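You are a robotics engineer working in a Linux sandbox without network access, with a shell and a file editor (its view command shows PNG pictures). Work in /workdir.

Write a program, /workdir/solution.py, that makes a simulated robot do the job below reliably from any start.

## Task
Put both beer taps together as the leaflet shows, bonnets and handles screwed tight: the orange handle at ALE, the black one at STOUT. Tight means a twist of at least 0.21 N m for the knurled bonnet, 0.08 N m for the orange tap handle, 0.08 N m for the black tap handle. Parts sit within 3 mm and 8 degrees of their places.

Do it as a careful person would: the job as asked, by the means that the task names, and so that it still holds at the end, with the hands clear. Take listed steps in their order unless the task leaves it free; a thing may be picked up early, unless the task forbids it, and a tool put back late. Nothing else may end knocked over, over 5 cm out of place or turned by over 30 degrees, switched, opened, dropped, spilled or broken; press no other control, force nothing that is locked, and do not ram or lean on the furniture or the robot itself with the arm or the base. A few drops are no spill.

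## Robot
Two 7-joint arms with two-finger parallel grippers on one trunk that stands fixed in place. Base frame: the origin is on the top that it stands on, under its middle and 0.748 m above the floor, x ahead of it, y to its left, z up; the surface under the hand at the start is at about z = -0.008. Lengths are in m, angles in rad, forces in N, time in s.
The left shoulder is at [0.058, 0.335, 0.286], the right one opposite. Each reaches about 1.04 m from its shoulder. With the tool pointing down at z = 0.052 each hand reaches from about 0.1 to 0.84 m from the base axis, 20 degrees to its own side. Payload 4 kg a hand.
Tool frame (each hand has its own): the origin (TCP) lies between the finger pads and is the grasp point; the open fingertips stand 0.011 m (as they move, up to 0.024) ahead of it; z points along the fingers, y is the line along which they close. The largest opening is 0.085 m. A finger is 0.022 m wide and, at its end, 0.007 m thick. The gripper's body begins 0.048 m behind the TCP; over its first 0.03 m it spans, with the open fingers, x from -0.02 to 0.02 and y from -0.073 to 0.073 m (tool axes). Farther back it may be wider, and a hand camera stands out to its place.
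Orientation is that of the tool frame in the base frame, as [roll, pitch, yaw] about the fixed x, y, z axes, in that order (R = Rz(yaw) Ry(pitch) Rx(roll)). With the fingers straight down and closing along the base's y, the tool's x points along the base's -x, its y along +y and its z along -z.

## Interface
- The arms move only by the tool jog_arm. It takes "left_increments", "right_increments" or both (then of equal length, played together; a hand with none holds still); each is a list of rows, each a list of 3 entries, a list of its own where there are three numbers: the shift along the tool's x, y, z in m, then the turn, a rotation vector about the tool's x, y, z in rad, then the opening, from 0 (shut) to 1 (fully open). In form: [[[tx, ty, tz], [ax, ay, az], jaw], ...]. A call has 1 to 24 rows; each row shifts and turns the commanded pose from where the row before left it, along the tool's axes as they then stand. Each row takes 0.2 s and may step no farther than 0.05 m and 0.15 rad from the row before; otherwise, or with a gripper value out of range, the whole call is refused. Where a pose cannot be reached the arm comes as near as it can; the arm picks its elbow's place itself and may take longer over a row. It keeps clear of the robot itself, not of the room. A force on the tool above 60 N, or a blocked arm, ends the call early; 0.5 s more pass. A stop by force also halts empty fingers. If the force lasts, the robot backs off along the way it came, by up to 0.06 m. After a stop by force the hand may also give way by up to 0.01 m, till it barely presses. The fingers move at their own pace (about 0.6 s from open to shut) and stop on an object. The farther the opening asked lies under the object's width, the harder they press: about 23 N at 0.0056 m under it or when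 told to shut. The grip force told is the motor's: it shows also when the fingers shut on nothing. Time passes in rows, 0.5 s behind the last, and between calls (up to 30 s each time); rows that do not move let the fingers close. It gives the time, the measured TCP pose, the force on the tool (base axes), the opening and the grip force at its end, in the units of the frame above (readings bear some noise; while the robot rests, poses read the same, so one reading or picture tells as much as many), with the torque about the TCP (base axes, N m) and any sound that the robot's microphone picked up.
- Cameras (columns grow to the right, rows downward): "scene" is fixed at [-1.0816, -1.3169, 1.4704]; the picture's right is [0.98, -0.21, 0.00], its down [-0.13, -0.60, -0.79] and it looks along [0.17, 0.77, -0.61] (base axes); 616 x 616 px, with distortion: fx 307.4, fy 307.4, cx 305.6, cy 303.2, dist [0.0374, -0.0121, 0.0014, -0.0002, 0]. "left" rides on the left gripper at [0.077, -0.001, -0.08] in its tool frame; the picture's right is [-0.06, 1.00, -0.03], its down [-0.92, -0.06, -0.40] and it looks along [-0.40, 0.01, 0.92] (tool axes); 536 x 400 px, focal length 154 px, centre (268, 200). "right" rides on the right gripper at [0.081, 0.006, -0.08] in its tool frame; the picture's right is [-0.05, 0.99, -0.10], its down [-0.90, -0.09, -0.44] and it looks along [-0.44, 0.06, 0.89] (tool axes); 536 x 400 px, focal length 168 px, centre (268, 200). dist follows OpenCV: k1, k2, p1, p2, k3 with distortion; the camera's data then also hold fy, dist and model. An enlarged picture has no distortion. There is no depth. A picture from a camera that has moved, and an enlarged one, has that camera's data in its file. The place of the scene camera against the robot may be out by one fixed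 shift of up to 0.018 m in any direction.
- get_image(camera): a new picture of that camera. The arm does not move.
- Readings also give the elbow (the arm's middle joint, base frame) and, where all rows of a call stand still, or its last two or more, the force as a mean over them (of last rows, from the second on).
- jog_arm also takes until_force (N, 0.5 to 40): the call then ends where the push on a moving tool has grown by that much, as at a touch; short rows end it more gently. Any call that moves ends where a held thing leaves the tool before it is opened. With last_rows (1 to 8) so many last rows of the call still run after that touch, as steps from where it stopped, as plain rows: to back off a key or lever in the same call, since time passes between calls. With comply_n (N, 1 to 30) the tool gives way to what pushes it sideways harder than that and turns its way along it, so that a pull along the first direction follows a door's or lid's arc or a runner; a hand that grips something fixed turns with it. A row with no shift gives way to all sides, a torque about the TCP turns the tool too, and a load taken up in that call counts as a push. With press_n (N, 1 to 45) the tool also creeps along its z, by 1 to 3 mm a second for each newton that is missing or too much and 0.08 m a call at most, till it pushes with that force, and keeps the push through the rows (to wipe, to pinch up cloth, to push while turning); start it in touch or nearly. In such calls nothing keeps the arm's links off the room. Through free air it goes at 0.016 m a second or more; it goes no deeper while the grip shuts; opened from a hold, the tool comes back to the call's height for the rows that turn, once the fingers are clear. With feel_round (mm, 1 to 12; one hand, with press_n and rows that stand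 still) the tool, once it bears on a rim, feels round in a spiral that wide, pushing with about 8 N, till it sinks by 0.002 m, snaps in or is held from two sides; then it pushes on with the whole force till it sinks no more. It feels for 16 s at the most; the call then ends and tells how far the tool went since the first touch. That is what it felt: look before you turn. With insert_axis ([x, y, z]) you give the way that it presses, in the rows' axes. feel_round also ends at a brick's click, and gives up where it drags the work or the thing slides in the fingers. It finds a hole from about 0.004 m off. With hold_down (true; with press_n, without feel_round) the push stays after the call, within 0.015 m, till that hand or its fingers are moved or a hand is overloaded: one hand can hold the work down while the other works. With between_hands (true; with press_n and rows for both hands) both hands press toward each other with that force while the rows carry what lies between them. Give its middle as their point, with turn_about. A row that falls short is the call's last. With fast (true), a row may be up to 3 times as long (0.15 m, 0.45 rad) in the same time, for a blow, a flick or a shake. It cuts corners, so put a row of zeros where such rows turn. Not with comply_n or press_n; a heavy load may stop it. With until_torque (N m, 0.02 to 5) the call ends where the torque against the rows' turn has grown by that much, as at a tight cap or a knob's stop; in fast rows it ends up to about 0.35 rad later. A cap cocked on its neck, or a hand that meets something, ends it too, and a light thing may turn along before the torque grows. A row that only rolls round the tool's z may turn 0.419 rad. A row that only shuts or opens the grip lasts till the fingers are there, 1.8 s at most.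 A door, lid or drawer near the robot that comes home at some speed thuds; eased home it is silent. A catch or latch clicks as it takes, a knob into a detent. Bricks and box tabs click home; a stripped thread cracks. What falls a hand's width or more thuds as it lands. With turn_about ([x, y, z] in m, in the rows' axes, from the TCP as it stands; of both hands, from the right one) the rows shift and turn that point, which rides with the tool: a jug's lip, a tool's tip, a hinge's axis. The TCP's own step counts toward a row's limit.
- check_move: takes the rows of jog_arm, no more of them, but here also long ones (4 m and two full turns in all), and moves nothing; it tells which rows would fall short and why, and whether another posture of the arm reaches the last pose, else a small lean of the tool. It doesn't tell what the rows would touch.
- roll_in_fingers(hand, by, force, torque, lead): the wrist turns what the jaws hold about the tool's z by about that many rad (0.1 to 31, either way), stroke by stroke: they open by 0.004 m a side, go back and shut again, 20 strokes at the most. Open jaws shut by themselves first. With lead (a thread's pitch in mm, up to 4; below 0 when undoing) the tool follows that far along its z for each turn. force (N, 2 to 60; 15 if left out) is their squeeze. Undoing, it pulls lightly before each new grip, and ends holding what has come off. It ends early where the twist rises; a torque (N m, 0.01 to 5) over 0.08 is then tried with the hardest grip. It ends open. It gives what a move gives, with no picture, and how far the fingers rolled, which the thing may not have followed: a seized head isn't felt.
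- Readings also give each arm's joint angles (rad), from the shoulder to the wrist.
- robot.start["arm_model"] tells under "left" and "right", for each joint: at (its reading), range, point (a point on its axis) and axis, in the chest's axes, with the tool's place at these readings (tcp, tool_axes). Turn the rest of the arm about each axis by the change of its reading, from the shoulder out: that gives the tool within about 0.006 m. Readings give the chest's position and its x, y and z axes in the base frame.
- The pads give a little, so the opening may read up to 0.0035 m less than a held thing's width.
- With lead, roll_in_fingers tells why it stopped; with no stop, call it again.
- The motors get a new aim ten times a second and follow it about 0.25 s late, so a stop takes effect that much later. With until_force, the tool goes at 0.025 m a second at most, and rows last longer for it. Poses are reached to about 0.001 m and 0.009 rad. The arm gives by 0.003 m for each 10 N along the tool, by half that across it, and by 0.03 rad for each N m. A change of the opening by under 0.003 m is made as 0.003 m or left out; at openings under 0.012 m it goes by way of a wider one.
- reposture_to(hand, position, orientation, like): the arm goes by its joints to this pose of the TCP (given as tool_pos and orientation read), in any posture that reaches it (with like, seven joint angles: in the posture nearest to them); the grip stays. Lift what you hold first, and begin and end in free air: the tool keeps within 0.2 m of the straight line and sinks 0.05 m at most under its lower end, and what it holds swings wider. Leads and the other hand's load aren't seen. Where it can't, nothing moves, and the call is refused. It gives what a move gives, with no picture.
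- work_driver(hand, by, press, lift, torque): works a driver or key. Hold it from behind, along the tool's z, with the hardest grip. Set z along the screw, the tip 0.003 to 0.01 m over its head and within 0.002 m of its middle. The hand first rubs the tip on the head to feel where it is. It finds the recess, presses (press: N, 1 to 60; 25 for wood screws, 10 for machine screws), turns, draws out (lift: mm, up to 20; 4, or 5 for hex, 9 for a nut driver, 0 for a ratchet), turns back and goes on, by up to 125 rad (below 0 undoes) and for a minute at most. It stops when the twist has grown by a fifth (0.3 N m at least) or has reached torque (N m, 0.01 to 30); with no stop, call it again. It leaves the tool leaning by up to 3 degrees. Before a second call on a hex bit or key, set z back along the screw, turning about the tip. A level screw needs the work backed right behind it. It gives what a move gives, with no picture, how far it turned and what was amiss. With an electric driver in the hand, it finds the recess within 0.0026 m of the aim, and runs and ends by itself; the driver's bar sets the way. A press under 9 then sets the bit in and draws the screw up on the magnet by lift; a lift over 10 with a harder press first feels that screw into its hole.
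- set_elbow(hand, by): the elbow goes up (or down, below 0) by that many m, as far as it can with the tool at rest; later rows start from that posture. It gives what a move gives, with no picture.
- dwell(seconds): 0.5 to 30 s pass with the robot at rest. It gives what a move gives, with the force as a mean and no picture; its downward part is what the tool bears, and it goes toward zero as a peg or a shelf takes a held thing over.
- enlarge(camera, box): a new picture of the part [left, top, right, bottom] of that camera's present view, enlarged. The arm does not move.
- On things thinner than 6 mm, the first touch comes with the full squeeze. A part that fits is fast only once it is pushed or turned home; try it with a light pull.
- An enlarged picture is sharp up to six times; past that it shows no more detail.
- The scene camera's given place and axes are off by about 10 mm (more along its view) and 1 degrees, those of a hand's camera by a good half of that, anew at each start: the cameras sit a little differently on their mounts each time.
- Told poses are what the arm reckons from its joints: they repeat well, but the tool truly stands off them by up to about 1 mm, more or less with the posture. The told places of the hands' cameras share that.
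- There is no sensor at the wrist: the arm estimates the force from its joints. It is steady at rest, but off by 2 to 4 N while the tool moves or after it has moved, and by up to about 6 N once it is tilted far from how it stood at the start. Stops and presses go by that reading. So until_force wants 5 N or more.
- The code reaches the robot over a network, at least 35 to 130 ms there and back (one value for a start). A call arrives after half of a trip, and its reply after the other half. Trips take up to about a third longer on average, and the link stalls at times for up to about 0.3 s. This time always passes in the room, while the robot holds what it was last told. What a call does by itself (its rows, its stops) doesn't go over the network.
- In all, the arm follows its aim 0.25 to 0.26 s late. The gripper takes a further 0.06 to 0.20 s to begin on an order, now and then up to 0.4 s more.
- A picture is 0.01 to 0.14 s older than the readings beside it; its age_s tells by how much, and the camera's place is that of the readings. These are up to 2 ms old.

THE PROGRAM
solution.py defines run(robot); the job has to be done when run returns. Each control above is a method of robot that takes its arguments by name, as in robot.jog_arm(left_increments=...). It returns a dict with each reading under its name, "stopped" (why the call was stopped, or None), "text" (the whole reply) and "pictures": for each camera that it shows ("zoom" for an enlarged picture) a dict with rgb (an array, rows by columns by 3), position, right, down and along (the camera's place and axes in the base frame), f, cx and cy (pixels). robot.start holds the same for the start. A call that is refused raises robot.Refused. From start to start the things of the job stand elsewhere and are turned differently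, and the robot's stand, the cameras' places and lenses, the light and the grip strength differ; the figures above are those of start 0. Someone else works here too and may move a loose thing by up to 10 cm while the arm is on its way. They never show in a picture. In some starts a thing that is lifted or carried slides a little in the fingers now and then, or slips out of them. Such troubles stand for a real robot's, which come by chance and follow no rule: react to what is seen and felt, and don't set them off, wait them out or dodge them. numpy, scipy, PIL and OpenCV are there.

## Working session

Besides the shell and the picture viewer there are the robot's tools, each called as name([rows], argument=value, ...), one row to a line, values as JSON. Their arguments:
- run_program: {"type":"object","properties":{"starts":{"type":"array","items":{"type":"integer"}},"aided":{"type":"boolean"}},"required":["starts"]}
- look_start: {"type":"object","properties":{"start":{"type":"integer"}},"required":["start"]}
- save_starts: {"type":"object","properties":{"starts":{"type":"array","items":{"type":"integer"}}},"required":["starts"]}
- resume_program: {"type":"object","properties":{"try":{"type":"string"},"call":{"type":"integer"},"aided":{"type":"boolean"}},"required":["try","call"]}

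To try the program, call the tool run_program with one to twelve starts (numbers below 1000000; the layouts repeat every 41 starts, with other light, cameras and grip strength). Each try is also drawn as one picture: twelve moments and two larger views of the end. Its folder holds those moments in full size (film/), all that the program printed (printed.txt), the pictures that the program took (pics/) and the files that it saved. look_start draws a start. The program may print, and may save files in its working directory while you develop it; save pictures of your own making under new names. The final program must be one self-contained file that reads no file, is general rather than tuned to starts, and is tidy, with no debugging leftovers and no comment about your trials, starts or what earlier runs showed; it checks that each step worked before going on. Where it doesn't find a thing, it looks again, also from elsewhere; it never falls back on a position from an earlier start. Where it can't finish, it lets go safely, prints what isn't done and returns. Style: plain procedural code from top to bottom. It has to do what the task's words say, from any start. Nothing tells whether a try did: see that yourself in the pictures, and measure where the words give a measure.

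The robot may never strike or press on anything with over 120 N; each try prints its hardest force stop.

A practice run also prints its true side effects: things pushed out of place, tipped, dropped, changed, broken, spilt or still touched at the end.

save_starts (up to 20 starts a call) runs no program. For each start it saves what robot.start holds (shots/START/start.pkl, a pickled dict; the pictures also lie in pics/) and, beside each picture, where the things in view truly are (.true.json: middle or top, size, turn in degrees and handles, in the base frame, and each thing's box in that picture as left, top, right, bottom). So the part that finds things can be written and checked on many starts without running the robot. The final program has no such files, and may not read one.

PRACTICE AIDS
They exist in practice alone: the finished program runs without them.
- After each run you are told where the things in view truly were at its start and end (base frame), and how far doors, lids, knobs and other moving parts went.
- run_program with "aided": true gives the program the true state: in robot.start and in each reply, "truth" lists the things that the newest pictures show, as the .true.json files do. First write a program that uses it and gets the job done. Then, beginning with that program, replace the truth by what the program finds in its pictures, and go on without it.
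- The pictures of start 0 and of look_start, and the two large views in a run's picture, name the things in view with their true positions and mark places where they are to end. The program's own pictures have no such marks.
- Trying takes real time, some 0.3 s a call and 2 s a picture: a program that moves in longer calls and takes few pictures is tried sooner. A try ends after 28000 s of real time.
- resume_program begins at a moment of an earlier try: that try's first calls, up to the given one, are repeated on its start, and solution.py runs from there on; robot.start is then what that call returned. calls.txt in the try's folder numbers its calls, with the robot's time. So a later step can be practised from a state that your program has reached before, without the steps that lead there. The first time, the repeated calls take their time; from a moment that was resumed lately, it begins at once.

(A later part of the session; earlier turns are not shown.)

```bash
cd /workdir && cat src/y_job.py dev/full.py dev/spy.py dev/build.sh dev/qplan.py dev/state.py dev/log.sh dev/pics.py dev/par.sh dev/off.py dev/ed.py
```

```text
# ---------------------------------------------------------------- the job

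STEPS = ("lever", "washer", "bonnet", "collar", "handle")


def new_job(robot):
    job = Record(robot=robot, reading=robot.start, arms={}, things=[], fixed=list(ROBOT_BODY),
                 keep_out=[], taps=[], failed_grips=[], looked_under=[])
    for hand in HANDS:
        arm = job.arms[hand] = Record(hand=hand, gap=WIDEST, load=None, parked=False)
        arm.aim = tool_pose(job, arm)
        picture = robot.start["pictures"][hand]
        told = compose(invert(arm.aim), camera_pose(picture))
        arm.lens = Record(told=told, pose=told, f=picture["f"],
                          frame=np.array(picture["rgb"].shape[1::-1], float))
    job.first_views = [view_of(job, arm, robot.start["pictures"][hand]) for hand, arm in job.arms.items()]
    return job


def assemble(job):
    """Follows the leaflet, each step on both taps, and stops at the first part that won't go on."""
    for step, tap in product(STEPS, job.taps):
        if not install(job, tap, tap.handle if step == "handle" else step):
            return


def stand_clear(job):
    for arm in job.arms.values():
        if still_holds(job, arm):
            lay_down(job, arm)
        if not arm.parked and not travel(job, arm, ready_pose(arm)):
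            move(job, arm, shifted(arm.aim, max(0.35 - arm.aim[0][2], 0) * Z), 0.02)


def report(job):
    if not job.taps:
        print("Not done: the stand with the taps was not found.")
    for tap in job.taps:
        missing = STEPS[len(tap.parts):]
        print(f"Not done at {tap.name}: {', '.join(missing)}." if missing else f"{tap.name} is put together.")


def run(robot):
    job = new_job(robot)
    try:
        if learn_bench(job):
            assemble(job)
    except robot.Refused as refusal:
        print("The robot refused a move:", refusal)
    stand_clear(job)
    report(job)
def brief(x):
    if isinstance(x, Record):
        if hasattr(x, 'arms'): return ''
        if hasattr(x, 'hand'): return x.hand
        if hasattr(x, 'parts'): return x.name
        if hasattr(x, 'kind'): return '<' + show(x) + '>'
        if hasattr(x, 'way'): return '<grip p %s z %s gap %.0f cost %.2f>' % ((x.pose[0] * 1000).round(0), x.pose[1][:, 2].round(2), x.gap * 1000, getattr(x, 'cost', 0))
        if hasattr(x, 'grip'): return '%s %s %s' % (x.arm.hand, brief(x.part), brief(x.grip))
        return ''
    if isinstance(x, list): return '[%d]' % len(x)
    return str(x).replace('\n', '')
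def traced(name, after=None, args=True):
    f = globals()[name]
    def g(*a, **k):
        r = f(*a, **k)
        log('>', name, ' '.join(brief(x) for x in a) if args else '', '->', brief(r), after(r, *a) if after else '')
        return r
    globals()[name] = g
_fit = fit
def fit(*a, **k):
    r = _fit(*a, **k)
    who = sys._getframe(1).f_code.co_name
    if who in ('grasp', 'line_up', 'see_load'):
        ax = a[1][0].tool[1]
        log('   fit', who, r.kind, 'moved', ((r.pose[0] - a[0].pose[0]) @ ax * 1000).round(1), 'turn', np.degrees(np.cross(a[0].pose[1][:, 2], r.pose[1][:, 2]) @ ax).round(1), 'score %.2f seen %.2f' % (r.score, r.seen))
    return r
def the_map(job): return ''.join('\n      ' + show(t) for t in job.things)
traced('plan_pick', args=False); traced('inspect'); traced('grasp', args=False); traced('pick', args=False); traced('hand_over'); traced('lay_down'); traced('tidy_up'); traced('set_aside')
traced('put_on'); traced('find_slot', lambda r, job, arm, tap: '%.1f' % (1000 * rise(tap, carried(job, arm))))
traced('line_up', lambda r, job, arm, tap, aside: arm.load and (brief(arm.load), 'rise %.1f' % (1000 * rise(tap, carried(job, arm)))))
traced('see_on_tap', lambda r, job, arm, tap, kind: r and 'rise %.1f off %s' % (1000 * rise(tap, r), ((r.pose[0] - tap.pose[0])[:2] * 1000).round(1)))
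traced('tighten'); traced('calibrate_camera', lambda r, *a: r and r.misfit, args=False); traced('find_parts', lambda r, job, st: the_map(job))
_travel = travel
def travel(job, arm, goal, onward=()):
    r = _travel(job, arm, goal, onward)
    if not r: log('> NO TRAVEL', sys._getframe(1).f_code.co_name, arm.hand, arm.aim[0], goal[0], goal[1][:, 2])
    return r
_set_gap = set_gap
def set_gap(job, arm, gap):
    m, stop = job.reading[arm.hand + '_moment'][2], job.reading['stopped']
    _set_gap(job, arm, gap)
    if gap and sys._getframe(1).f_code.co_name == 'tighten': log('   borne %s %.2f' % (arm.load.kind, m - job.reading[arm.hand + '_moment'][2]), (stop or '')[:24])
_install = install
def install(job, tap, kind):
    if kind in tap.parts: return True
    checkpoint(job, 'INSTALL %s %s' % (tap.name, kind))
    return _install(job, tap, kind)
_fetch = fetch
def fetch(job, tap, kind, attempt):
    if attempt > globals().get('MAX_ATTEMPT', 9): raise RuntimeError('too many attempts')
    return _fetch(job, tap, kind, attempt)
def test(job):
    if job.taps or learn_bench(job): assemble(job)
    stand_clear(job); report(job)


# ================= development harness
import pickle, time, traceback, sys
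np.set_printoptions(precision=4, suppress=True, linewidth=200)
SPY = Record(calls=0, file=None, truth={}, views=[], job=None, t0=time.process_time(), clock=0)
def log(*a):
    if SPY.file is None: SPY.file = open('log.txt', 'w')
    SPY.file.write('[%d %.0f cpu%.0f] ' % (SPY.calls, SPY.clock, time.process_time() - SPY.t0) + ' '.join(str(x) for x in a) + '\n'); SPY.file.flush()
class Spy:
    def __init__(s, robot): s.r = robot; s.start = robot.start; s.Refused = robot.Refused
    def __getattr__(s, name):
        def call(**kw):
            SPY.calls += 1
            short = {k: (len(v) if 'increments' in k else np.round(v, 3).tolist() if isinstance(v, (list, float)) else v) for k, v in kw.items()}
            try: r = getattr(s.r, name)(**kw)
            except s.Refused as e:
                log('  REFUSED', name, short, e); raise
            SPY.clock = r.get('clock', SPY.clock)
            if 'truth' in r: SPY.last_truth = r['truth']
            if name == 'check_move':
                if 'fall short' in r['text']: log('  check', r['text'][:260].replace('\n', ' '))
            elif name not in ('enlarge', 'get_image'):
                h = kw.get('hand') or ('left' if 'left_increments' in kw else 'right')
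                extra = [l for l in r['text'].split('\n') if l and not l.startswith(('left', 'right', 'chest', 'clock'))]
                log('  .', name, short, 'p', r[h + '_tool_pos'], 'F', r[h + '_wrist_force'], 'M', r[h + '_moment'], 'gap', r[h + '_finger_gap'], r[h + '_gripper_force'], '|', ' '.join(extra)[:400])
            return r
        return call
_make_view = make_view
def make_view(picture, lens, blockers):
    v = _make_view(picture, lens, blockers); v.call = SPY.calls
    SPY.views.append(dict(call=SPY.calls, f=v.f, centre=v.centre, tool=v.tool, lens=lens, blockers=blockers, truth=getattr(SPY, 'last_truth', None)))
    return v
def checkpoint(job, name=''):
    def strip(x, memo):
        if id(x) in memo: return memo[id(x)]
        if isinstance(x, Record):
            y = memo[id(x)] = Record()
            for k, v in vars(x).items():
                if k not in ('robot', 'image', 'rgb', 'first_views'): setattr(y, k, strip(v, memo))
            return y
        if isinstance(x, (list, tuple)): return type(x)(strip(v, memo) for v in x)
        if isinstance(x, dict): return {k: strip(v, memo) for k, v in x.items() if k != 'pictures'}
        return x
    pickle.dump(strip(job, {}), open('state%d.pkl' % SPY.calls, 'wb')); log('CHECKPOINT', SPY.calls, name)
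def show(t):
    a = t.pose[1]
    return '%s p %s z %s yaw %.1f size %.3f score %.2f seen %.1f' % (t.kind, (t.pose[0] * 1000).round(1), a[:, 2].round(3), np.degrees(np.arctan2(a[1, 0], a[0, 0])), t.size * 1000, getattr(t, 'score', 0), getattr(t, 'seen', 0))
def truths(*names):
    return [(t['name'], t['centre'], t.get('yaw'), t.get('tilt')) for t in getattr(SPY, 'last_truth', []) if any(n in t['name'] for n in names)]
_run = run
def run(robot):
    robot = Spy(robot)
    try:
        if 'STATE' in globals():
            import base64
            job = pickle.loads(base64.b64decode(STATE)); job.robot = robot; SPY.calls = STATE_CALL
        else:
            job = new_job(robot); SPY.views.clear()
        SPY.job = job
        test(job)
    except Exception:
        log(traceback.format_exc()); print(traceback.format_exc())
    pickle.dump(SPY.views, open('views.pkl', 'wb'))
    if SPY.job: checkpoint(SPY.job, 'end')
#!/bin/sh
# sh dev/build.sh [dev files...] -> solution.py
cd /workdir
cat src/*.py "$@" > solution.py
python3 -c "import ast;ast.parse(open('/workdir/solution.py').read())" && wc -l solution.py
from off import *
for r in RUNS[int(sys.argv[1])::2]:
    job=pickle.load(open('map_%s.pkl'%r[9:],'rb'))
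    job.failed_grips=[];label=job.stand
    job.keep_out=[slab(job.table),wall_behind(label,job.leaflet)]+solids_of(placed(job.leaflet, compose(job.leaflet.pose, (0.012 * (Z - X), BASE[1]))))
    job.taps=[Record(name='',handle=h,parts={},kind='neck',size=job.size,pose=compose(label.pose,(n*job.size,BASE[1]))) for h,n in zip(HANDLES,NECKS)]
    o=[]
    for step,tap in product(STEPS,job.taps):
        kind=tap.handle if step=='handle' else step;t0=time.time()
        for p in loose_parts(job,[kind]):
            place, axes = p.pose;upright = np.sign(axes[2, 2]) * Z
            p.pose = place, swing(axes[:, 2], upright) @ axes if angle(axes[:, 2], upright) < 0.04 else axes
        plan=plan_pick(job,loose_parts(job,[kind]),tap)
        if not plan: o.append(kind+' NONE %.0fs'%(time.time()-t0));continue
        o.append('%s %s %.1f %.0f %.0fs'%(kind[:2],plan.arm.hand[0],plan.grip.cost,np.degrees(angle(plan.grip.pose[1][:,2],-Z)),time.time()-t0))
        for a in job.arms.values(): a.parked=(a is not plan.arm)!=plan.passed_on
        plan.part.pose=shifted(tap.pose,HOME[kind]*job.size*Z);tap.parts[kind]=plan.part
    print(r[9:],' | '.join(o))
import sys,base64
# state.py run call -> dev/_state.py
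import glob
d=glob.glob(f'/workdir/runs/{sys.argv[1]}_*')[0]
open('/workdir/dev/_state.py','w').write('\nSTATE=%r\nSTATE_CALL=%s\n'%(base64.b64encode(open(f'{d}/state{sys.argv[2]}.pkl','rb').read()).decode(),sys.argv[2]))
# log.sh run [from-call] [to-call] [width]
d=$(ls -d /workdir/runs/$1* | head -1)
awk -v a=${2:-0} -v b=${3:-99999} '{n=substr($1,2)+0; if (substr($1,1,1)!="[" || (n>=a && n<=b)) print}' $d/log.txt | sed -E 's/(left|right) joints allow[^]]*\]//g; s/_increments//g; s/the force on the tool changed by as much as was asked.*/TOUCH/' | cut -c1-${4:-330}
# pics.py run cols scale [calls... | a-b]
from off import *
V=Views(sys.argv[1]);cols,sc=int(sys.argv[2]),float(sys.argv[3]);C=[]
for a in sys.argv[4:] or ['0-99999']:
    lo,hi=(a.split('-')*2)[:2];C+=[c for c in V.calls if int(lo)<=c<=int(hi)]
ims=[]
for c in C:
    im=cv2.imread(V.files[V.calls.index(c)])[::-1,::-1]
    im=cv2.resize((255*(im/255.)**0.7).astype(np.uint8),(int(536*sc),int(400*sc)),interpolation=cv2.INTER_AREA)
    cv2.putText(im,str(c),(3,12),0,0.45,(0,255,255),1);ims.append(im)
mosaic(ims,cols)
# par.sh script args: run halves 0 and 1 in parallel
cd /workdir/dev; export OMP_NUM_THREADS=1 OPENBLAS_NUM_THREADS=1; s=$1; shift
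python3 $s 0 "$@" > /tmp/o0 2>&1 & python3 $s 1 "$@" > /tmp/o1 2>&1; wait; cat /tmp/o0 /tmp/o1
import glob,pickle,time,sys,os,json
for f in sorted(glob.glob('/workdir/src/*.py')): exec(compile(open(f).read(),f,'exec'))
np.set_printoptions(precision=4,suppress=True,linewidth=170)
def load(run):
    d=pickle.load(open(f'{run}/data.pkl','rb'))
    files=[f for f in sorted(glob.glob(f'{run}/pics/*.png')) if '/000_' not in f]
    assert len(files)==len(d['pics'])
    lens={};views=[]
    for f,c in zip(files,d['pics']):
        c['rgb']=cv2.imread(f)[...,::-1].copy();h=c['hand']
        if h not in lens:
            t=compose(invert((c['p'],c['R'])),(c['position'],np.column_stack([c[k] for k in('right','down','along')])))
            lens[h]=Record(told=t,pose=t)
        v=make_view(c,lens[h],[]);v.tag=c['tag'];v.hand=h;views.append(v)
    return d,lens,views
def draw(view,things,half=None,out=260,solids=[],dots=True):
    P=[]
    for t in things:
        e=edges_near(view,t,0.001,solids)
        if e: P.append(np.c_[e.pixels,pull(e,0.25*MM)[1]])
    if not P: return None
    P=np.vstack(P);c=(P[:,:2].min(0)+P[:,:2].max(0))/2
    half=half or np.ptp(P[:,:2],axis=0).max()*0.65+6
    k=out/2/half
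    im=cv2.warpAffine(view.rgb[...,::-1],np.array([[k,0,out/2-k*c[0]],[0,k,out/2-k*c[1]]]),(out,out),flags=cv2.INTER_CUBIC)
    im=(255*(im/255.)**0.7).astype(np.uint8)
    if dots:
      for u,v,w in P:
        x,y=int(round(out/2+k*(u-c[0]))),int(round(out/2+k*(v-c[1])))
        if 0<=x<out-1 and 0<=y<out-1: im[y:y+2,x:x+2]=(255,255,0) if w>0.25 else (255,0,255)
    return im
def mosaic(ims,cols,name='v.png'):
    ims=[i for i in ims if i is not None]
    while len(ims)%cols: ims.append(0*ims[0])
    cv2.imwrite('/workdir/'+name,np.vstack([np.hstack(ims[i:i+cols]) for i in range(0,len(ims),cols)]))
def calib_all(d,lens,views):
    L,a=d['label'];out={}
    for h in HANDS:
        V=[v for v in views if v.hand==h and v.tag=='calib']
        t=Record(kind='label',pose=(L,turn(Z*a)),size=MM)
        for it in range(2):
            S=[]
            for v in V:
                u=fit(t,[v],0.012 if it==0 else 0.003,[.01,.01,.01,0,0,.1,0])
                u=fit(u,[v],0.002,[.01,.01,.01,0.02,0.02,.1,0]);S.append((v,u))
            t=calibrate(lens[h],S)
        out[h]=t
    return out
def plane(v,o,ex,ey,x0,x1,y0,y1,res,grid=5):
    "picture of the plane o+x*ex+y*ey (mm), y up"
    xs=np.arange(x0,x1,res);ys=np.arange(y1,y0,-res)
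    P=o+(xs[None,:,None]*ex+ys[:,None,None]*ey)*MM
    im=cv2.remap(v.rgb[...,::-1],project(v,P).astype(np.float32),None,cv2.INTER_CUBIC)
    im=(255*(im/255.)**0.6).astype(np.uint8)
    if grid:
      for x in range(int(np.ceil(x0/grid))*grid,int(x1),grid):
        for y in range(int(np.ceil(y0/grid))*grid,int(y1),grid):
            p=(int(round((x-x0)/res)),int(round((y1-y)/res)))
            cv2.circle(im,p,1,(255,255,0),-1)
            if x-grid<x0 and y%(2*grid)==0: cv2.putText(im,str(y),p,0,.35,(255,255,0))
            if y-grid<y0 and x%(2*grid)==0: cv2.putText(im,str(x),p,0,.35,(255,255,0))
    return im
def rundir(n):
    n=str(n)
    return glob.glob(f'/workdir/runs/{n}' if '_' in n else f'/workdir/runs/{int(n):03d}_*')[0]
class Views:
    def __init__(s,n):
        s.d=rundir(n);s.V=pickle.load(open(s.d+'/views.pkl','rb'))
        s.files=sorted([f for f in glob.glob(s.d+'/pics/*.png') if '/000_' not in f],key=lambda f:int(os.path.basename(f).split('_')[0]))[-len(s.V):]
        s.calls=[v['call'] for v in s.V]
    def __len__(s): return len(s.V)
    def __getitem__(s,i):
        d=s.V[i];rgb=cv2.imread(s.files[i])[...,::-1].copy();eye=compose(d['tool'],d['lens'].told)
        v=make_view(dict(rgb=rgb,f=d['f'],cx=d['centre'][0]+.5,cy=d['centre'][1]+.5,position=eye[0],right=eye[1][:,0],down=eye[1][:,1],along=eye[1][:,2]),d['lens'],d['blockers'])
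        v.call=d['call'];v.truth=d.get('truth');return v
    def at(s,c): return s[s.calls.index(c)]
def state(n,c=None):
    fs=glob.glob(rundir(n)+'/state*.pkl')
    f=max(fs,key=lambda f:int(f.split('state')[-1][:-4])) if c is None else rundir(n)+f'/state{c}.pkl'
    return pickle.load(open(f,'rb'))
def show(t):
    a = t.pose[1]
    return '%s p %s z %s yaw %.1f size %.3f score %.2f seen %.1f' % (t.kind, (t.pose[0] * 1000).round(1), a[:, 2].round(3), np.degrees(np.arctan2(a[1, 0], a[0, 0])), t.size * 1000, getattr(t, 'score', 0), getattr(t, 'seen', 0))
def truth(s):
    T={}
    for f in glob.glob(f'/workdir/shots/{s}/pics/*.true.json'):
        j=json.load(open(f));j=j if isinstance(j,list) else j.get('things',j)
        for t in j: T[(t['name'],tuple(t['centre']))]=t
    return list(T.values())
RUNS=[os.path.basename(d) for d in sorted(glob.glob('/workdir/runs/02[23]_*'),key=lambda d:int(d.split('start')[-1]))]
def dataset(run):
    V=Views(run);job=state(run)
    T={}
    for v in V.V:
        for t in v['truth'] or []: T[t['name'],tuple(t['centre'])]=t
    return V,job,list(T.values())
def recal(V,job):
    out=[]
    for k,arm in enumerate(job.arms.values()):
        lens=[d['lens'] for d in V.V if np.allclose(d['lens'].told[0],arm.lens.told[0])][0]
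        mine=[d['call'] for d in V.V if d['lens'] is lens and job.stations[0][-1]<d['call']<job.stations[1+3*k][0]]
        views=[V.at(c) for c in mine];lens.pose=lens.told;seen=job.labels[0]
        for reach in (0.014, 0.014, 0.004):
            rough = [fit(seen, [view], reach, [0.01, 0.01, 0.01, 0, 0, 0.1, 0]) for view in views]
            S = [(view, fit(guess, [view], 0.002, [0.01, 0.01, 0.01, 0.02, 0.02, 0.1, 0])) for view, guess in zip(views, rough)]
            S = [(view, found) for view, found in S if found.score > 0.72]
            seen = calibrate(lens, S)
        seen.n=len(S);out.append(seen)
    return out
def crop(v,p,r,out=160,text=''):
    c=project(v,np.array(p));h=r*v.f/length(eye_of(v)[0]-p);k=out/2/h
    if not in_picture(v,c): return None
    im=cv2.warpAffine(v.rgb[...,::-1],np.array([[k,0,out/2-k*c[0]],[0,k,out/2-k*c[1]]]),(out,out),flags=cv2.INTER_CUBIC)
    im=(255*(im/255.)**0.7).astype(np.uint8);im[out//2-1:out//2+1,out//2-1:out//2+1]=(255,0,255)
    cv2.putText(im,text or str(v.call),(3,12),0,.45,(0,255,255));return im
def sub(f,a,b,n=1):
    f='/workdir/'+f;s=open(f).read(); assert a in s,(f,a); open(f,'w').write(s.replace(a,b,n))
def redef(f,name,text):
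    "replace a top-level function"
    import re
    f='/workdir/'+f;s=open(f).read();a=s.index('def %s('%name);m=re.search(r'\n\n\n(?=\S)|\n*\Z',s[a:])
    open(f,'w').write(s[:a]+text.strip('\n')+s[a+m.start():] if text else s[:a]+s[a+m.end():])
```

```bash
cd /workdir && cat dev/_max.py && sh dev/build.sh dev/spy.py dev/full.py dev/_max.py
```

```text
MAX_ATTEMPT = 1
1818 solution.py
```

run_program(starts=[0,2])

```text
start 0: the program ran to its end; ended at 1490 s after 647 calls; force stops 0; side effects: none; picture: runs/024_start0/film.png
truly, at the start (base frame, m): tap lever middle [0.409, 0.261, 0.029], turned 68.0 degrees; bearing washer middle [0.357, 0.292, 0.02], turned -117.0 degrees; brass collar middle [0.294, 0.327, -0.003], turned 1.0 degrees; tap lever middle [0.374, -0.293, 0.029], turned 78.0 degrees; bearing washer middle [0.317, -0.271, 0.02], turned -116.0 degrees; brass collar middle [0.344, -0.057, -0.003], turned -145.0 degrees; knurled bonnet middle [0.185, 0.22, 0.0], turned -23.0 degrees; orange tap handle middle [0.503, -0.368, 0.004], turned -4.0 degrees; black tap handle middle [0.444, 0.143, 0.004], turned -170.0 degrees; tap leaflet middle [0.571, -0.06, 0.126], turned -97.0 degrees; drying board middle [0.364, 0.23, 0.007], turned -112.0 degrees; drying board middle [0.335, -0.331, 0.007], turned -102.0 degrees
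truly, at the end (base frame, m): tap lever middle [0.254, -0.115, 0.085], turned 82.0 degrees; bearing washer middle [0.263, 0.001, 0.084], turned 174.0 degrees; brass collar middle [0.254, -0.115, 0.095], turned -24.0 degrees; tap lever middle [0.263, 0.001, 0.085], turned 82.0 degrees; bearing washer middle [0.254, -0.115, 0.084], turned -115.0 degrees; knurled bonnet middle [0.263, 0.001, 0.081], turned -175.0 degrees; orange tap handle middle [0.263, 0.001, 0.153], turned 70.0 degrees; knurled bonnet middle [0.254, -0.115, 0.081], turned 145.0 degrees; black tap handle middle [0.254, -0.115, 0.153], turned 69.0 degrees; drying board middle [0.335, -0.331, 0.007], turned -102.0 degrees; tap leaflet middle [0.571, -0.06, 0.126], turned -97.0 degrees
ALE is put together.
STOUT is put together.

start 2: the program ran to its end; ended at 290 s after 203 calls; force stops 0; side effects: none; picture: runs/024_start2/film.png
truly, at the start (base frame, m): tap lever middle [0.267, 0.329, 0.034], turned 99.0 degrees; bearing washer middle [0.205, 0.33, 0.025], turned -92.0 degrees; brass collar middle [0.338, 0.19, 0.002], turned -140.0 degrees; tap lever middle [0.405, -0.241, 0.034], turned 69.0 degrees; bearing washer middle [0.351, -0.21, 0.025], turned 66.0 degrees; brass collar middle [0.167, -0.195, 0.002], turned 90.0 degrees; knurled bonnet middle [0.232, 0.242, 0.023], turned 35.0 degrees; orange tap handle middle [0.328, -0.377, 0.018], turned -62.0 degrees; knurled bonnet middle [0.175, -0.278, 0.005], turned -141.0 degrees; black tap handle middle [0.416, 0.15, 0.009], turned 126.0 degrees; tap leaflet middle [0.606, -0.128, 0.136], turned -101.0 degrees; drying board middle [0.36, -0.273, 0.012], turned -110.0 degrees; drying board middle [0.243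, 0.279, 0.012], turned -81.0 degrees
truly, at the end (base frame, m): tap lever middle [0.289, -0.081, 0.092], turned 85.0 degrees; bearing washer middle [0.205, 0.33, 0.025], turned -92.0 degrees; brass collar middle [0.338, 0.19, 0.002], turned -140.0 degrees; tap lever middle [0.299, 0.037, 0.092], turned 85.0 degrees; bearing washer middle [0.299, 0.037, 0.09], turned 78.0 degrees; brass collar middle [0.167, -0.195, 0.002], turned 90.0 degrees; knurled bonnet middle [0.232, 0.242, 0.023], turned 35.0 degrees; orange tap handle middle [0.328, -0.377, 0.018], turned -62.0 degrees; knurled bonnet middle [0.175, -0.278, 0.005], turned -141.0 degrees; black tap handle middle [0.416, 0.15, 0.009], turned 126.0 degrees; drying board middle [0.243, 0.279, 0.012], turned -81.0 degrees
Traceback (most recent call last):
  File "solution.py", line 1759, in run
    test(job)
    ~~~~^^^^^
  File "solution.py", line 1816, in test
    if job.taps or learn_bench(job): assemble(job)
                                     ~~~~~~~~^^^^^
  File "solution.py", line 1670, in assemble
    if not install(job, tap, tap.handle if step == "handle" else step):
           ~~~~~~~^^^^^^^^^^^^^^^^^^^^^^^^^^^^^^^^^^^^^^^^^^^^^^^^^^^^
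  File "solution.py", line 1810, in install
    return _install(job, tap, kind)
  File "solution.py", line 1625, in install
    arm = fetch(job, tap, kind, attempt)
  File "solution.py", line 1813, in fetch
    if attempt > globals().get('MAX_ATTEMPT', 9): raise RuntimeError('too many attempts')
                                                  ^^^^^^^^^^^^^^^^^^^^^^^^^^^^^^^^^^^^^^^
RuntimeError: too many attempts
```

```bash
cd /workdir && sh dev/log.sh 024_start0 0 9999 210 | grep -v "  \. " | sed -n 1,175p
```

```text
[36 56 cpu7] > calibrate_camera  -> <label p [190.5 -52.3  -3. ] z [0. 0. 1.] yaw -4.3 size 0.995 score 0.00 seen 0.0> 0.37974158925630047
[77 112 cpu11] > calibrate_camera  -> <label p [190.9 -51.9  -2.6] z [0. 0. 1.] yaw -4.3 size 0.996 score 0.00 seen 0.0> 0.2378903143816556
[95 126 cpu37] > find_parts  [6] -> None 
      board p [ 334.6 -331.1   10.9] z [-0. -0.  1.] yaw -101.6 size 0.996 score 1.20 seen 3.5
      board p [363.4 230.   11. ] z [ 0. -0.  1.] yaw -112.2 size 0.996 score 1.42 seen 3.0
      orange handle p [ 501.2 -367.6    7.1] z [0.074 0.996 0.056] yaw 175.8 size 0.996 score 0.58 seen 3.0
      black handle p [443.5 142.9   3. ] z [ 0.039 -0.998  0.045] yaw 2.2 size 0.996 score 0.54 seen 4.8
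      lever p [407.8 260.9  27.8] z [ 0.009 -0.017  1.   ] yaw -22.2 size 0.996 score 0.63 seen 3.5
      lever p [ 373.  -293.5   27.1] z [0.002 0.005 1.   ] yaw -11.6 size 0.996 score 0.46 seen 3.0
      washer p [356.3 292.1  21.3] z [-0.    -0.017  1.   ] yaw -22.2 size 0.996 score 0.78 seen 2.9
      washer p [ 316.5 -271.4   20.5] z [-0.026 -0.013  1.   ] yaw -11.7 size 0.996 score 0.74 seen 3.8
      collar p [293.2 327.3  -2.3] z [ 0.012 -0.04   0.999] yaw -0.0 size 0.996 score 0.78 seen 2.6
      collar p [343.6 -56.9  -2.8] z [0.036 0.007 0.999] yaw -0.0 size 0.996 score 0.74 seen 3.8
      bonnet p [ 150.  -272.4    1. ] z [0.008 0.014 1.   ] yaw -0.0 size 0.996 score 0.70 seen 3.9
      bonnet p [184.2 219.6   2.3] z [ 0.003 -0.009  1.   ] yaw 0.0 size 0.996 score 0.62 seen 4.7
[95 126 cpu37] CHECKPOINT 95 INSTALL ALE lever
[95 126 cpu38] > plan_pick  -> right <lever p [ 373.  -293.5   27.1] z [0.002 0.005 1.   ] yaw -11.6 size 0.996 score 0.46 seen 3.0> <grip p [ 373. -293.   55.] z [-0.   -0.01 -1.  ] gap 22 cost 0.01> 
[95 126 cpu38] > plan_pick  -> right <lever p [ 373.  -293.5   27.1] z [0.002 0.005 1.   ] yaw -11.6 size 0.996 score 0.46 seen 3.0> <grip p [ 373. -293.   55.] z [-0.   -0.01 -1.  ] gap 22 cost 0.01> 
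[101 160 cpu39] > inspect  right <lever p [ 373.4 -293.4   28.4] z [-0.  0.  1.] yaw -11.6 size 0.996 score 0.46 seen 3.0> -> True 
[101 160 cpu39] > plan_pick  -> right <lever p [ 373.4 -293.4   28.4] z [-0.  0.  1.] yaw -11.6 size 0.996 score 0.46 seen 3.0> <grip p [ 373. -293.   56.] z [ 0. -0. -1.] gap 22 cost 0.00> 
[104 166 cpu39]    fit grasp lever moved [-0.4 -0.1  0. ] turn [-0. -0.  0.] score 0.61 seen 1.00
[107 171 cpu39] > grasp  -> True 
[108 173 cpu39] > pick  -> False 
[126 182 cpu49] > find_parts  [3] -> None 
      board p [363.4 230.   11. ] z [ 0. -0.  1.] yaw -112.2 size 0.996 score 1.42 seen 3.0
      orange handle p [ 501.2 -367.6    7.1] z [0.074 0.996 0.056] yaw 175.8 size 0.996 score 0.58 seen 3.0
      black handle p [443.5 142.9   3. ] z [ 0.039 -0.998  0.045] yaw 2.2 size 0.996 score 0.54 seen 4.8
      lever p [407.8 260.9  27.8] z [ 0.009 -0.017  1.   ] yaw -22.2 size 0.996 score 0.63 seen 3.5
      washer p [356.3 292.1  21.3] z [-0.    -0.017  1.   ] yaw -22.2 size 0.996 score 0.78 seen 2.9
      washer p [ 316.5 -271.4   20.5] z [-0.026 -0.013  1.   ] yaw -11.7 size 0.996 score 0.74 seen 3.8
      collar p [293.2 327.3  -2.3] z [ 0.012 -0.04   0.999] yaw -0.0 size 0.996 score 0.78 seen 2.6
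      collar p [343.6 -56.9  -2.8] z [0.036 0.007 0.999] yaw -0.0 size 0.996 score 0.74 seen 3.8
      bonnet p [ 150.  -272.4    1. ] z [0.008 0.014 1.   ] yaw -0.0 size 0.996 score 0.70 seen 3.9
      bonnet p [184.2 219.6   2.3] z [ 0.003 -0.009  1.   ] yaw 0.0 size 0.996 score 0.62 seen 4.7
      board p [ 334.6 -331.2   10.4] z [0. 0. 1.] yaw -101.6 size 0.996 score 1.41 seen 3.6
      lever p [ 373.3 -293.1   28.7] z [ 0.006 -0.001  1.   ] yaw -11.6 size 0.996 score 0.54 seen 5.1
[126 182 cpu49] > tidy_up  right -> None 
[126 182 cpu50] > plan_pick  -> right <lever p [ 373.3 -293.1   28.7] z [ 0.006 -0.001  1.   ] yaw -11.6 size 0.996 score 0.54 seen 5.1> <grip p [ 373. -293.   57.] z [-0.01  0.   -1.  ] gap 22 cost 0.01> 
[126 182 cpu51] > plan_pick  -> right <lever p [ 373.3 -293.1   28.7] z [ 0.006 -0.001  1.   ] yaw -11.6 size 0.996 score 0.54 seen 5.1> <grip p [ 373. -293.   57.] z [-0.01  0.   -1.  ] gap 22 cost 0.01> 
[132 199 cpu51] > inspect  right <lever p [ 373.7 -292.8   28.5] z [0. 0. 1.] yaw -11.6 size 0.996 score 0.54 seen 5.1> -> True 
[132 199 cpu51] > plan_pick  -> right <lever p [ 373.7 -292.8   28.5] z [0. 0. 1.] yaw -11.6 size 0.996 score 0.54 seen 5.1> <grip p [ 374. -293.   57.] z [-0. -0. -1.] gap 22 cost 0.00> 
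[135 202 cpu51]    fit grasp lever moved [-0.1 -0.   0. ] turn [-0.1 -0.1  0. ] score 0.58 seen 1.00
[140 210 cpu52] > grasp  -> True 
[142 212 cpu52]    fit see_load lever moved [ 0.3 -0.3  0. ] turn [-0.2 -0.1  0. ] score 0.47 seen 0.58
[142 212 cpu52] > pick  -> True 
[145 216 cpu52]    fit see_load lever moved [ 0.2 -0.1 -0.6] turn [ 0.  -0.3  0. ] score 0.43 seen 0.57
[145 216 cpu52]    fit line_up neck moved [ 0.4 -0.3  0. ] turn [-0.  -0.1  0. ] score 0.53 seen 1.00
[149 222 cpu52] > line_up  right ALE [0. 0. 0.] -> True ('<lever p [ 0.3 -0.4 28. ] z [ 0.008 -0.004 -1.   ] yaw 11.5 size 0.996 score 0.58 seen 1.0>', 'rise 28.7')
[150 226 cpu52] > find_slot  right ALE -> None 0.3
[152 229 cpu52] > put_on  right ALE -> True 
[158 234 cpu52] > see_on_tap  right ALE lever -> <lever p [262.4   1.   85.4] z [ 0.003 -0.003  1.   ] yaw -4.3 size 0.996 score 0.57 seen 1.9> rise -0.1 off [0.3 0.3]
[158 234 cpu52] CHECKPOINT 158 INSTALL STOUT lever
[158 234 cpu53] > plan_pick  -> left <lever p [407.8 260.9  27.8] z [ 0.009 -0.017  1.   ] yaw -22.2 size 0.996 score 0.63 seen 3.5> <grip p [408. 260.  56.] z [-0.01  0.02 -1.  ] gap 22 cost 0.04> 
[158 234 cpu53] > plan_pick  -> left <lever p [407.8 260.9  27.8] z [ 0.009 -0.017  1.   ] yaw -22.2 size 0.996 score 0.63 seen 3.5> <grip p [408. 260.  56.] z [-0.01  0.02 -1.  ] gap 22 cost 0.04> 
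[168 250 cpu53] > inspect  left <lever p [408.3 260.4  28.4] z [-0. -0.  1.] yaw -22.2 size 0.996 score 0.63 seen 3.5> -> True 
[168 250 cpu54] > plan_pick  -> left <lever p [408.3 260.4  28.4] z [-0. -0.  1.] yaw -22.2 size 0.996 score 0.63 seen 3.5> <grip p [408. 260.  56.] z [ 0.  0. -1.] gap 22 cost 0.00> 
[171 253 cpu54]    fit grasp lever moved [-0.4  0.   0. ] turn [-0.1 -0.1 -0. ] score 0.59 seen 1.00
[175 260 cpu54] > grasp  -> True 
[177 262 cpu54]    fit see_load lever moved [ 0.1 -0.3 -0.1] turn [ 0.8  0.4 -0. ] score 0.51 seen 0.98
[177 262 cpu54] > pick  -> True 
[180 266 cpu54]    fit see_load lever moved [-0.1 -0.2  0.2] turn [-0.  -0.2 -0. ] score 0.46 seen 0.94
[180 266 cpu54]    fit line_up neck moved [-0.7  0.4  0. ] turn [0. 0. 0.] score 0.63 seen 1.00
[184 271 cpu54] > line_up  left STOUT [0. 0. 0.] -> True ('<lever p [-0.2 -0.5 28.6] z [-0.001  0.014 -1.   ] yaw 7.1 size 0.996 score 0.59 seen 1.0>', 'rise 29.9')
[185 276 cpu54] > find_slot  left STOUT -> None -0.5
[187 279 cpu54] > put_on  left STOUT -> True 
[193 284 cpu55] > see_on_tap  left STOUT lever -> <lever p [ 253.3 -115.4   85.5] z [-0.    -0.002  1.   ] yaw -4.3 size 0.996 score 0.61 seen 1.5> rise 0.0 off [-0.2 -0.9]
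[193 284 cpu55] CHECKPOINT 193 INSTALL ALE washer
[193 284 cpu56] > plan_pick  -> left <washer p [356.3 292.1  21.3] z [-0.    -0.017  1.   ] yaw -22.2 size 0.996 score 0.78 seen 2.9> <grip p [356. 292.  42.] z [ 0.    0.02 -1.  ] gap 34 cost 0.24> 
[193 284 cpu57] > plan_pick  -> left <washer p [356.3 292.1  21.3] z [-0.    -0.017  1.   ] yaw -22.2 size 0.996 score 0.78 seen 2.9> <grip p [356. 292.  42.] z [ 0.    0.02 -1.  ] gap 34 cost 0.24> 
[199 292 cpu57] > inspect  left <washer p [357.  291.7  20.3] z [-0.  0.  1.] yaw -22.2 size 0.996 score 0.78 seen 2.9> -> True 
[199 292 cpu57] > plan_pick  -> left <washer p [357.  291.7  20.3] z [-0.  0.  1.] yaw -22.2 size 0.996 score 0.78 seen 2.9> <grip p [357. 292.  41.] z [ 0. -0. -1.] gap 34 cost 0.23> 
[202 297 cpu58]    fit grasp washer moved [-0.4 -0.2  0. ] turn [-0.1  0.3  0. ] score 0.81 seen 1.00
[207 305 cpu58] > grasp  -> True 
[209 307 cpu58]    fit see_load washer moved [-0.   0.4  0.4] turn [ 0.  -0.5  0. ] score 0.71 seen 0.92
[209 307 cpu58] > pick  -> True 
[212 311 cpu58]    fit see_load washer moved [ 0.1 -0.1 -0.1] turn [0.1 0.7 0. ] score 0.67 seen 0.92
[212 311 cpu58]    fit line_up lever moved [-0.   0.5 -0. ] turn [0.1 0.1 0. ] score 0.52 seen 0.97
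[216 316 cpu58] > line_up  left ALE [0. 0. 0.] -> True ('<washer p [-0.2  0.3 21.2] z [-0.007  0.002 -1.   ] yaw 22.0 size 0.996 score 0.81 seen 1.0>', 'rise 35.9')
[219 324 cpu58] > put_on  left ALE -> True 
[225 330 cpu59] > see_on_tap  left ALE washer -> <washer p [262.1   0.8  84.6] z [0.01  0.002 1.   ] yaw -4.3 size 0.996 score 0.79 seen 1.7> rise 0.3 off [-0.   0.1]
[225 330 cpu59] CHECKPOINT 225 INSTALL STOUT washer
[225 330 cpu59] > plan_pick  -> left <washer p [ 316.5 -271.4   20.5] z [-0.026 -0.013  1.   ] yaw -11.7 size 0.996 score 0.74 seen 3.8> <grip p [ 316. -272.   42.] z [ 0.03  0.01 -1.  ] gap 34 cost 0.06> 
[225 330 cpu59] > plan_pick  -> left <washer p [ 316.5 -271.4   20.5] z [-0.026 -0.013  1.   ] yaw -11.7 size 0.996 score 0.74 seen 3.8> <grip p [ 316. -272.   42.] z [ 0.03  0.01 -1.  ] gap 34 cost 0.06> 
[231 337 cpu59] > inspect  left <washer p [ 315.8 -271.7   20.3] z [0. 0. 1.] yaw -11.7 size 0.996 score 0.74 seen 3.8> -> True 
[231 337 cpu60] > plan_pick  -> left <washer p [ 315.8 -271.7   20.3] z [0. 0. 1.] yaw -11.7 size 0.996 score 0.74 seen 3.8> <grip p [ 316. -272.   41.] z [-0. -0. -1.] gap 34 cost 0.00> 
[234 339 cpu60]    fit grasp washer moved [ 0.2 -0.3 -0. ] turn [-0.1  0.3  0. ] score 0.86 seen 1.00
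[236 344 cpu60] > grasp  -> True 
[238 346 cpu60]    fit see_load washer moved [-0.4  0.2  0.4] turn [ 0.1 -0.1 -0. ] score 0.66 seen 0.93
[238 346 cpu60] > pick  -> True 
[241 349 cpu60]    fit see_load washer moved [-0.2 -0.2  0.5] turn [-0.2  0.1  0. ] score 0.66 seen 1.00
[241 349 cpu60]    fit line_up lever moved [-0.1 -0.5 -0. ] turn [-0.2 -0.1 -0. ] score 0.54 seen 0.97
[245 354 cpu60] > line_up  left STOUT [0. 0. 0.] -> True ('<washer p [-0.6  0.1 21.7] z [-0.001 -0.002 -1.   ] yaw -48.2 size 0.996 score 0.86 seen 1.0>', 'rise 36.7')
[248 360 cpu60] > put_on  left STOUT -> True 
[254 365 cpu61] > see_on_tap  left STOUT washer -> <washer p [ 252.5 -115.    84.4] z [0.013 0.001 1.   ] yaw -4.3 size 0.996 score 0.80 seen 1.6> rise 0.1 off [-0.9 -0.4]
[254 365 cpu61] CHECKPOINT 254 INSTALL ALE bonnet
[254 365 cpu62] > plan_pick  -> right <bonnet p [184.2 219.6   2.3] z [ 0.003 -0.009  1.   ] yaw 0.0 size 0.996 score 0.62 seen 4.7> <grip p [184. 219.  22.] z [-0.    0.01 -1.  ] gap 43 cost 0.02> 
[254 365 cpu64] > plan_pick  -> right <bonnet p [184.2 219.6   2.3] z [ 0.003 -0.009  1.   ] yaw 0.0 size 0.996 score 0.62 seen 4.7> <grip p [184. 219.  22.] z [-0.    0.01 -1.  ] gap 43 cost 0.02> 
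[264 384 cpu64] > inspect  right <bonnet p [184.2 220.5   0.9] z [ 0. -0.  1.] yaw 0.0 size 0.996 score 0.62 seen 4.7> -> True 
[264 384 cpu65] > plan_pick  -> right <bonnet p [184.2 220.5   0.9] z [ 0. -0.  1.] yaw 0.0 size 0.996 score 0.62 seen 4.7> <grip p [184. 220.  20.] z [-0.  0. -1.] gap 43 cost 0.00> 
[267 387 cpu65]    fit grasp bonnet moved [ 0.4  0.3 -0. ] turn [-0.2 -0.5  0. ] score 0.67 seen 1.00
[272 395 cpu65] > grasp  -> True 
[274 398 cpu65]    fit see_load bonnet moved [ 0.2 -0.3 -0.1] turn [ 0.2 -0.1  0. ] score 0.71 seen 1.00
[274 398 cpu65] > pick  -> True 
[277 403 cpu65]    fit see_load bonnet moved [-0.1  0.1  0.4] turn [-0.1  0.5  0. ] score 0.58 seen 1.00
[277 403 cpu65]    fit line_up lever moved [-0.1 -0.3 -0. ] turn [-0.   0.1  0. ] score 0.51 seen 0.69
[278 405 cpu65] > line_up  right ALE [0. 0. 0.] -> True ('<bonnet p [ 0.2 -0.2 19.7] z [ 0.007  0.002 -1.   ] yaw 75.1 size 0.996 score 0.67 seen 1.0>', 'rise 44.1')
[282 422 cpu65] > put_on  right ALE -> True 
[288 427 cpu66] > see_on_tap  right ALE bonnet -> <bonnet p [262.5   0.8  85.1] z [0.006 0.003 1.   ] yaw -4.3 size 0.996 score 0.60 seen 1.8> rise 2.5 off [0.4 0.1]
[292 437 cpu66]    fit grasp bonnet moved [ 0.5  0.  -0. ] turn [-0.2 -0.1  0. ] score 0.52 seen 0.88
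[294 441 cpu66] > grasp  -> True 
[300 546 cpu66]    borne bonnet 0.25 
[303 550 cpu66]    borne bonnet -0.07 stopped in row 5 (right 
[306 559 cpu66]    borne bonnet 0.28 
[306 559 cpu66] > tighten  right -> True 
[314 567 cpu67] > see_on_tap  right ALE bonnet -> <bonnet p [262.1   0.8  82.1] z [0.005 0.    1.   ] yaw -4.3 size 0.996 score 0.60 seen 1.8> rise -0.5 off [0.  0.2]
[314 567 cpu67] CHECKPOINT 314 INSTALL STOUT bonnet
[314 567 cpu69] > plan_pick  -> left <bonnet p [ 150.  -272.4    1. ] z [0.008 0.014 1.   ] yaw -0.0 size 0.996 score 0.70 seen 3.9> <grip p [ 155. -273.   20.] z [-0.26  0.05 -0.96] gap 43 cost 1.30> 
[314 567 cpu70] > plan_pick  -> left <bonnet p [ 150.  -272.4    1. ] z [0.008 0.014 1.   ] yaw -0.0 size 0.996 score 0.70 seen 3.9> <grip p [ 155. -273.   20.] z [-0.26  0.05 -0.96] gap 43 cost 1.30> 
[324 587 cpu70] > inspect  left <bonnet p [ 149.9 -272.5    1. ] z [ 0. -0.  1.] yaw 0.0 size 0.996 score 0.70 seen 3.9> -> True 
[324 587 cpu71] > plan_pick  -> left <bonnet p [ 149.9 -272.5    1. ] z [ 0. -0.  1.] yaw 0.0 size 0.996 score 0.70 seen 3.9> <grip p [ 155. -274.   20.] z [-0.25  0.07 -0.97] gap 43 cost 1.29> 
[327 592 cpu71]    fit grasp bonnet moved [ 0.3  0.4 -0. ] turn [-0.1 -0.1  0. ] score 0.74 seen 1.00
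[329 597 cpu71] > grasp  -> True 
[331 599 cpu72]    fit see_load bonnet moved [-0.2  0.1 -0.1] turn [-0.2  0.1  0.1] score 0.76 seen 1.00
[331 599 cpu72] > pick  -> True 
[334 605 cpu72]    fit see_load bonnet moved [ 0.  -0.1  0.4] turn [ 0.1  0.4 -0. ] score 0.67 seen 1.00
[334 605 cpu72]    fit line_up lever moved [-0.1  0.6  0. ] turn [ 0.  0. -0.] score 0.54 seen 0.68
[338 610 cpu72] > line_up  left STOUT [0. 0. 0.] -> True ('<bonnet p [-0.5  0.  19.8] z [-0.265 -0.002 -0.964] yaw -15.6 size 0.996 score 0.74 seen 1.0>', 'rise 44.3')
[341 618 cpu72] > put_on  left STOUT -> True 
[347 626 cpu73] > see_on_tap  left STOUT bonnet -> <bonnet p [ 252.9 -115.    85.9] z [-0.     0.001  1.   ] yaw -4.3 size 0.996 score 0.64 seen 1.8> rise 3.3 off [-0.5 -0.4]
[350 632 cpu73]    fit grasp bonnet moved [-0.2  0.5  0. ] turn [ 0.3  0.  -0. ] score 0.60 seen 0.89
[355 640 cpu73] > grasp  -> True 
[361 745 cpu73]    borne bonnet 0.20 
[365 756 cpu73]    borne bonnet 0.02 stopped in row 18 (left 
[368 765 cpu73]    borne bonnet 0.19 
[372 778 cpu73]    borne bonnet 0.02 stopped in row 24 (left 
[375 782 cpu73]    borne bonnet -0.01 stopped in row 3 (left h
[378 791 cpu73]    borne bonnet 0.20 
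[381 800 cpu73]    borne bonnet 0.26 
[385 813 cpu73]    borne bonnet 0.01 stopped in row 24 (left 
[388 822 cpu73]    borne bonnet 0.20 
[392 834 cpu73]    borne bonnet 0.00 stopped in row 21 (left 
[392 834 cpu73] > tighten  left -> False 
[400 843 cpu74] > see_on_tap  left STOUT bonnet -> <bonnet p [ 253.5 -114.5   81.4] z [ 0.004 -0.001  1.   ] yaw -4.3 size 0.996 score 0.63 seen 1.8> rise -1.2 off [0. 0.]
[404 853 cpu74]    fit grasp bonnet moved [-1.  -0.1  0. ] turn [-0.1  0.   0. ] score 0.60 seen 0.89
[407 859 cpu74] > grasp  -> True 
[412 913 cpu74]    borne bonnet 0.03 stopped in row 7 (left h
[415 922 cpu74]    borne bonnet 0.23 
[418 933 cpu74]    borne bonnet 0.01 stopped in row 22 (left 
[421 937 cpu74]    borne bonnet -0.03 stopped in row 3 (left h
[424 946 cpu74]    borne bonnet 0.29 
[427 950 cpu74]    borne bonnet -0.01 stopped in row 3 (left h
[430 961 cpu74]    borne bonnet 0.34 
[430 961 cpu74] > tighten  left -> True 
[438 969 cpu75] > see_on_tap  left STOUT bonnet -> <bonnet p [ 253.5 -115.1   81.8] z [ 0.008 -0.     1.   ] yaw -4.3 size 0.996 score 0.62 seen 1.8> rise -0.8 off [-0.  -0.5]
[438 969 cpu75] CHECKPOINT 438 INSTALL ALE collar
[438 969 cpu76] > plan_pick  -> left <collar p [343.6 -56.9  -2.8] z [0.036 0.007 0.999] yaw -0.0 size 0.996 score 0.74 seen 3.8> <grip p [344. -57.  18.] z [-0.04 -0.01 -1.  ] gap 32 cost 0.62> 
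[438 969 cpu77] > plan_pick  -> left <collar p [343.6 -56.9  -2.8] z [0.036 0.007 0.999] yaw -0.0 size 0.996 score 0.74 seen 3.8> <grip p [344. -57.  18.] z [-0.04 -0.01 -1.  ] gap 32 cost 0.62> 
[444 977 cpu77] > inspect  left <collar p [344.2 -57.7  -3.1] z [-0. -0.  1.] yaw 0.0 size 0.996 score 0.74 seen 3.8> -> True 
[444 977 cpu79] > plan_pick  -> left <collar p [344.2 -57.7  -3.1] z [-0. -0.  1.] yaw 0.0 size 0.996 score 0.74 seen 3.8> <grip p [351. -58.  18.] z [ 0.  0. -1.] gap 32 cost 1.09> 
[448 986 cpu79]    fit grasp collar moved [-1.   0.2  0. ] turn [-0.2 -0.4  0. ] score 0.79 seen 1.00
[450 991 cpu79] > grasp  -> True 
[452 994 cpu79]    fit see_load collar moved [-0.2 -0.2  0.8] turn [-0.2  0.3 -0. ] score 0.73 seen 1.00
[452 994 cpu79] > pick  -> True 
[455 997 cpu79]    fit see_load collar moved [-0.1  0.4  0.5] turn [-0.1 -0.1  0. ] score 0.74 seen 0.96
[455 997 cpu79]    fit line_up lever moved [-0.1  0.5 -0. ] turn [-0.1  0.  -0. ] score 0.56 seen 0.66
[456 999 cpu79] > line_up  left ALE [0. 0. 0.] -> True ('<collar p [-7.2  0.1 22.1] z [ 0.002 -0.004 -1.   ] yaw 0.2 size 0.996 score 0.79 seen 1.0>', 'rise 27.2')
[459 1005 cpu79] > put_on  left ALE -> True 
[465 1010 cpu80] > see_on_tap  left ALE collar -> <collar p [261.4   0.5  93.9] z [ 0.009 -0.001  1.   ] yaw -4.3 size 0.996 score 0.77 seen 1.7> rise -2.0 off [-0.7 -0.2]
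[465 1010 cpu80] CHECKPOINT 465 INSTALL STOUT collar
[465 1010 cpu81] > plan_pick  -> right <collar p [293.2 327.3  -2.3] z [ 0.012 -0.04   0.999] yaw -0.0 size 0.996 score 0.78 seen 2.6> <grip p [293. 326.  18.] z [-0.01  0.04 -1.  ] gap 32 cost 0.09> 
[465 1010 cpu82] > plan_pick  -> right <collar p [293.2 327.3  -2.3] z [ 0.012 -0.04   0.999] yaw -0.0 size 0.996 score 0.78 seen 2.6> <grip p [293. 326.  18.] z [-0.01  0.04 -1.  ] gap 32 cost 0.09> 
[475 1029 cpu82] > inspect  right <collar p [293.8 327.7  -2.9] z [0. 0. 1.] yaw 0.0 size 0.996 score 0.78 seen 2.6> -> True 
[475 1029 cpu83] > plan_pick  -> right <collar p [293.8 327.7  -2.9] z [0. 0. 1.] yaw 0.0 size 0.996 score 0.78 seen 2.6> <grip p [294. 328.  18.] z [-0. -0. -1.] gap 32 cost 0.00> 
[478 1032 cpu83]    fit grasp collar moved [ 0.2 -0.2 -0. ] turn [ 0.3 -0.3 -0. ] score 0.73 seen 1.00
[483 1040 cpu83] > grasp  -> True 
```

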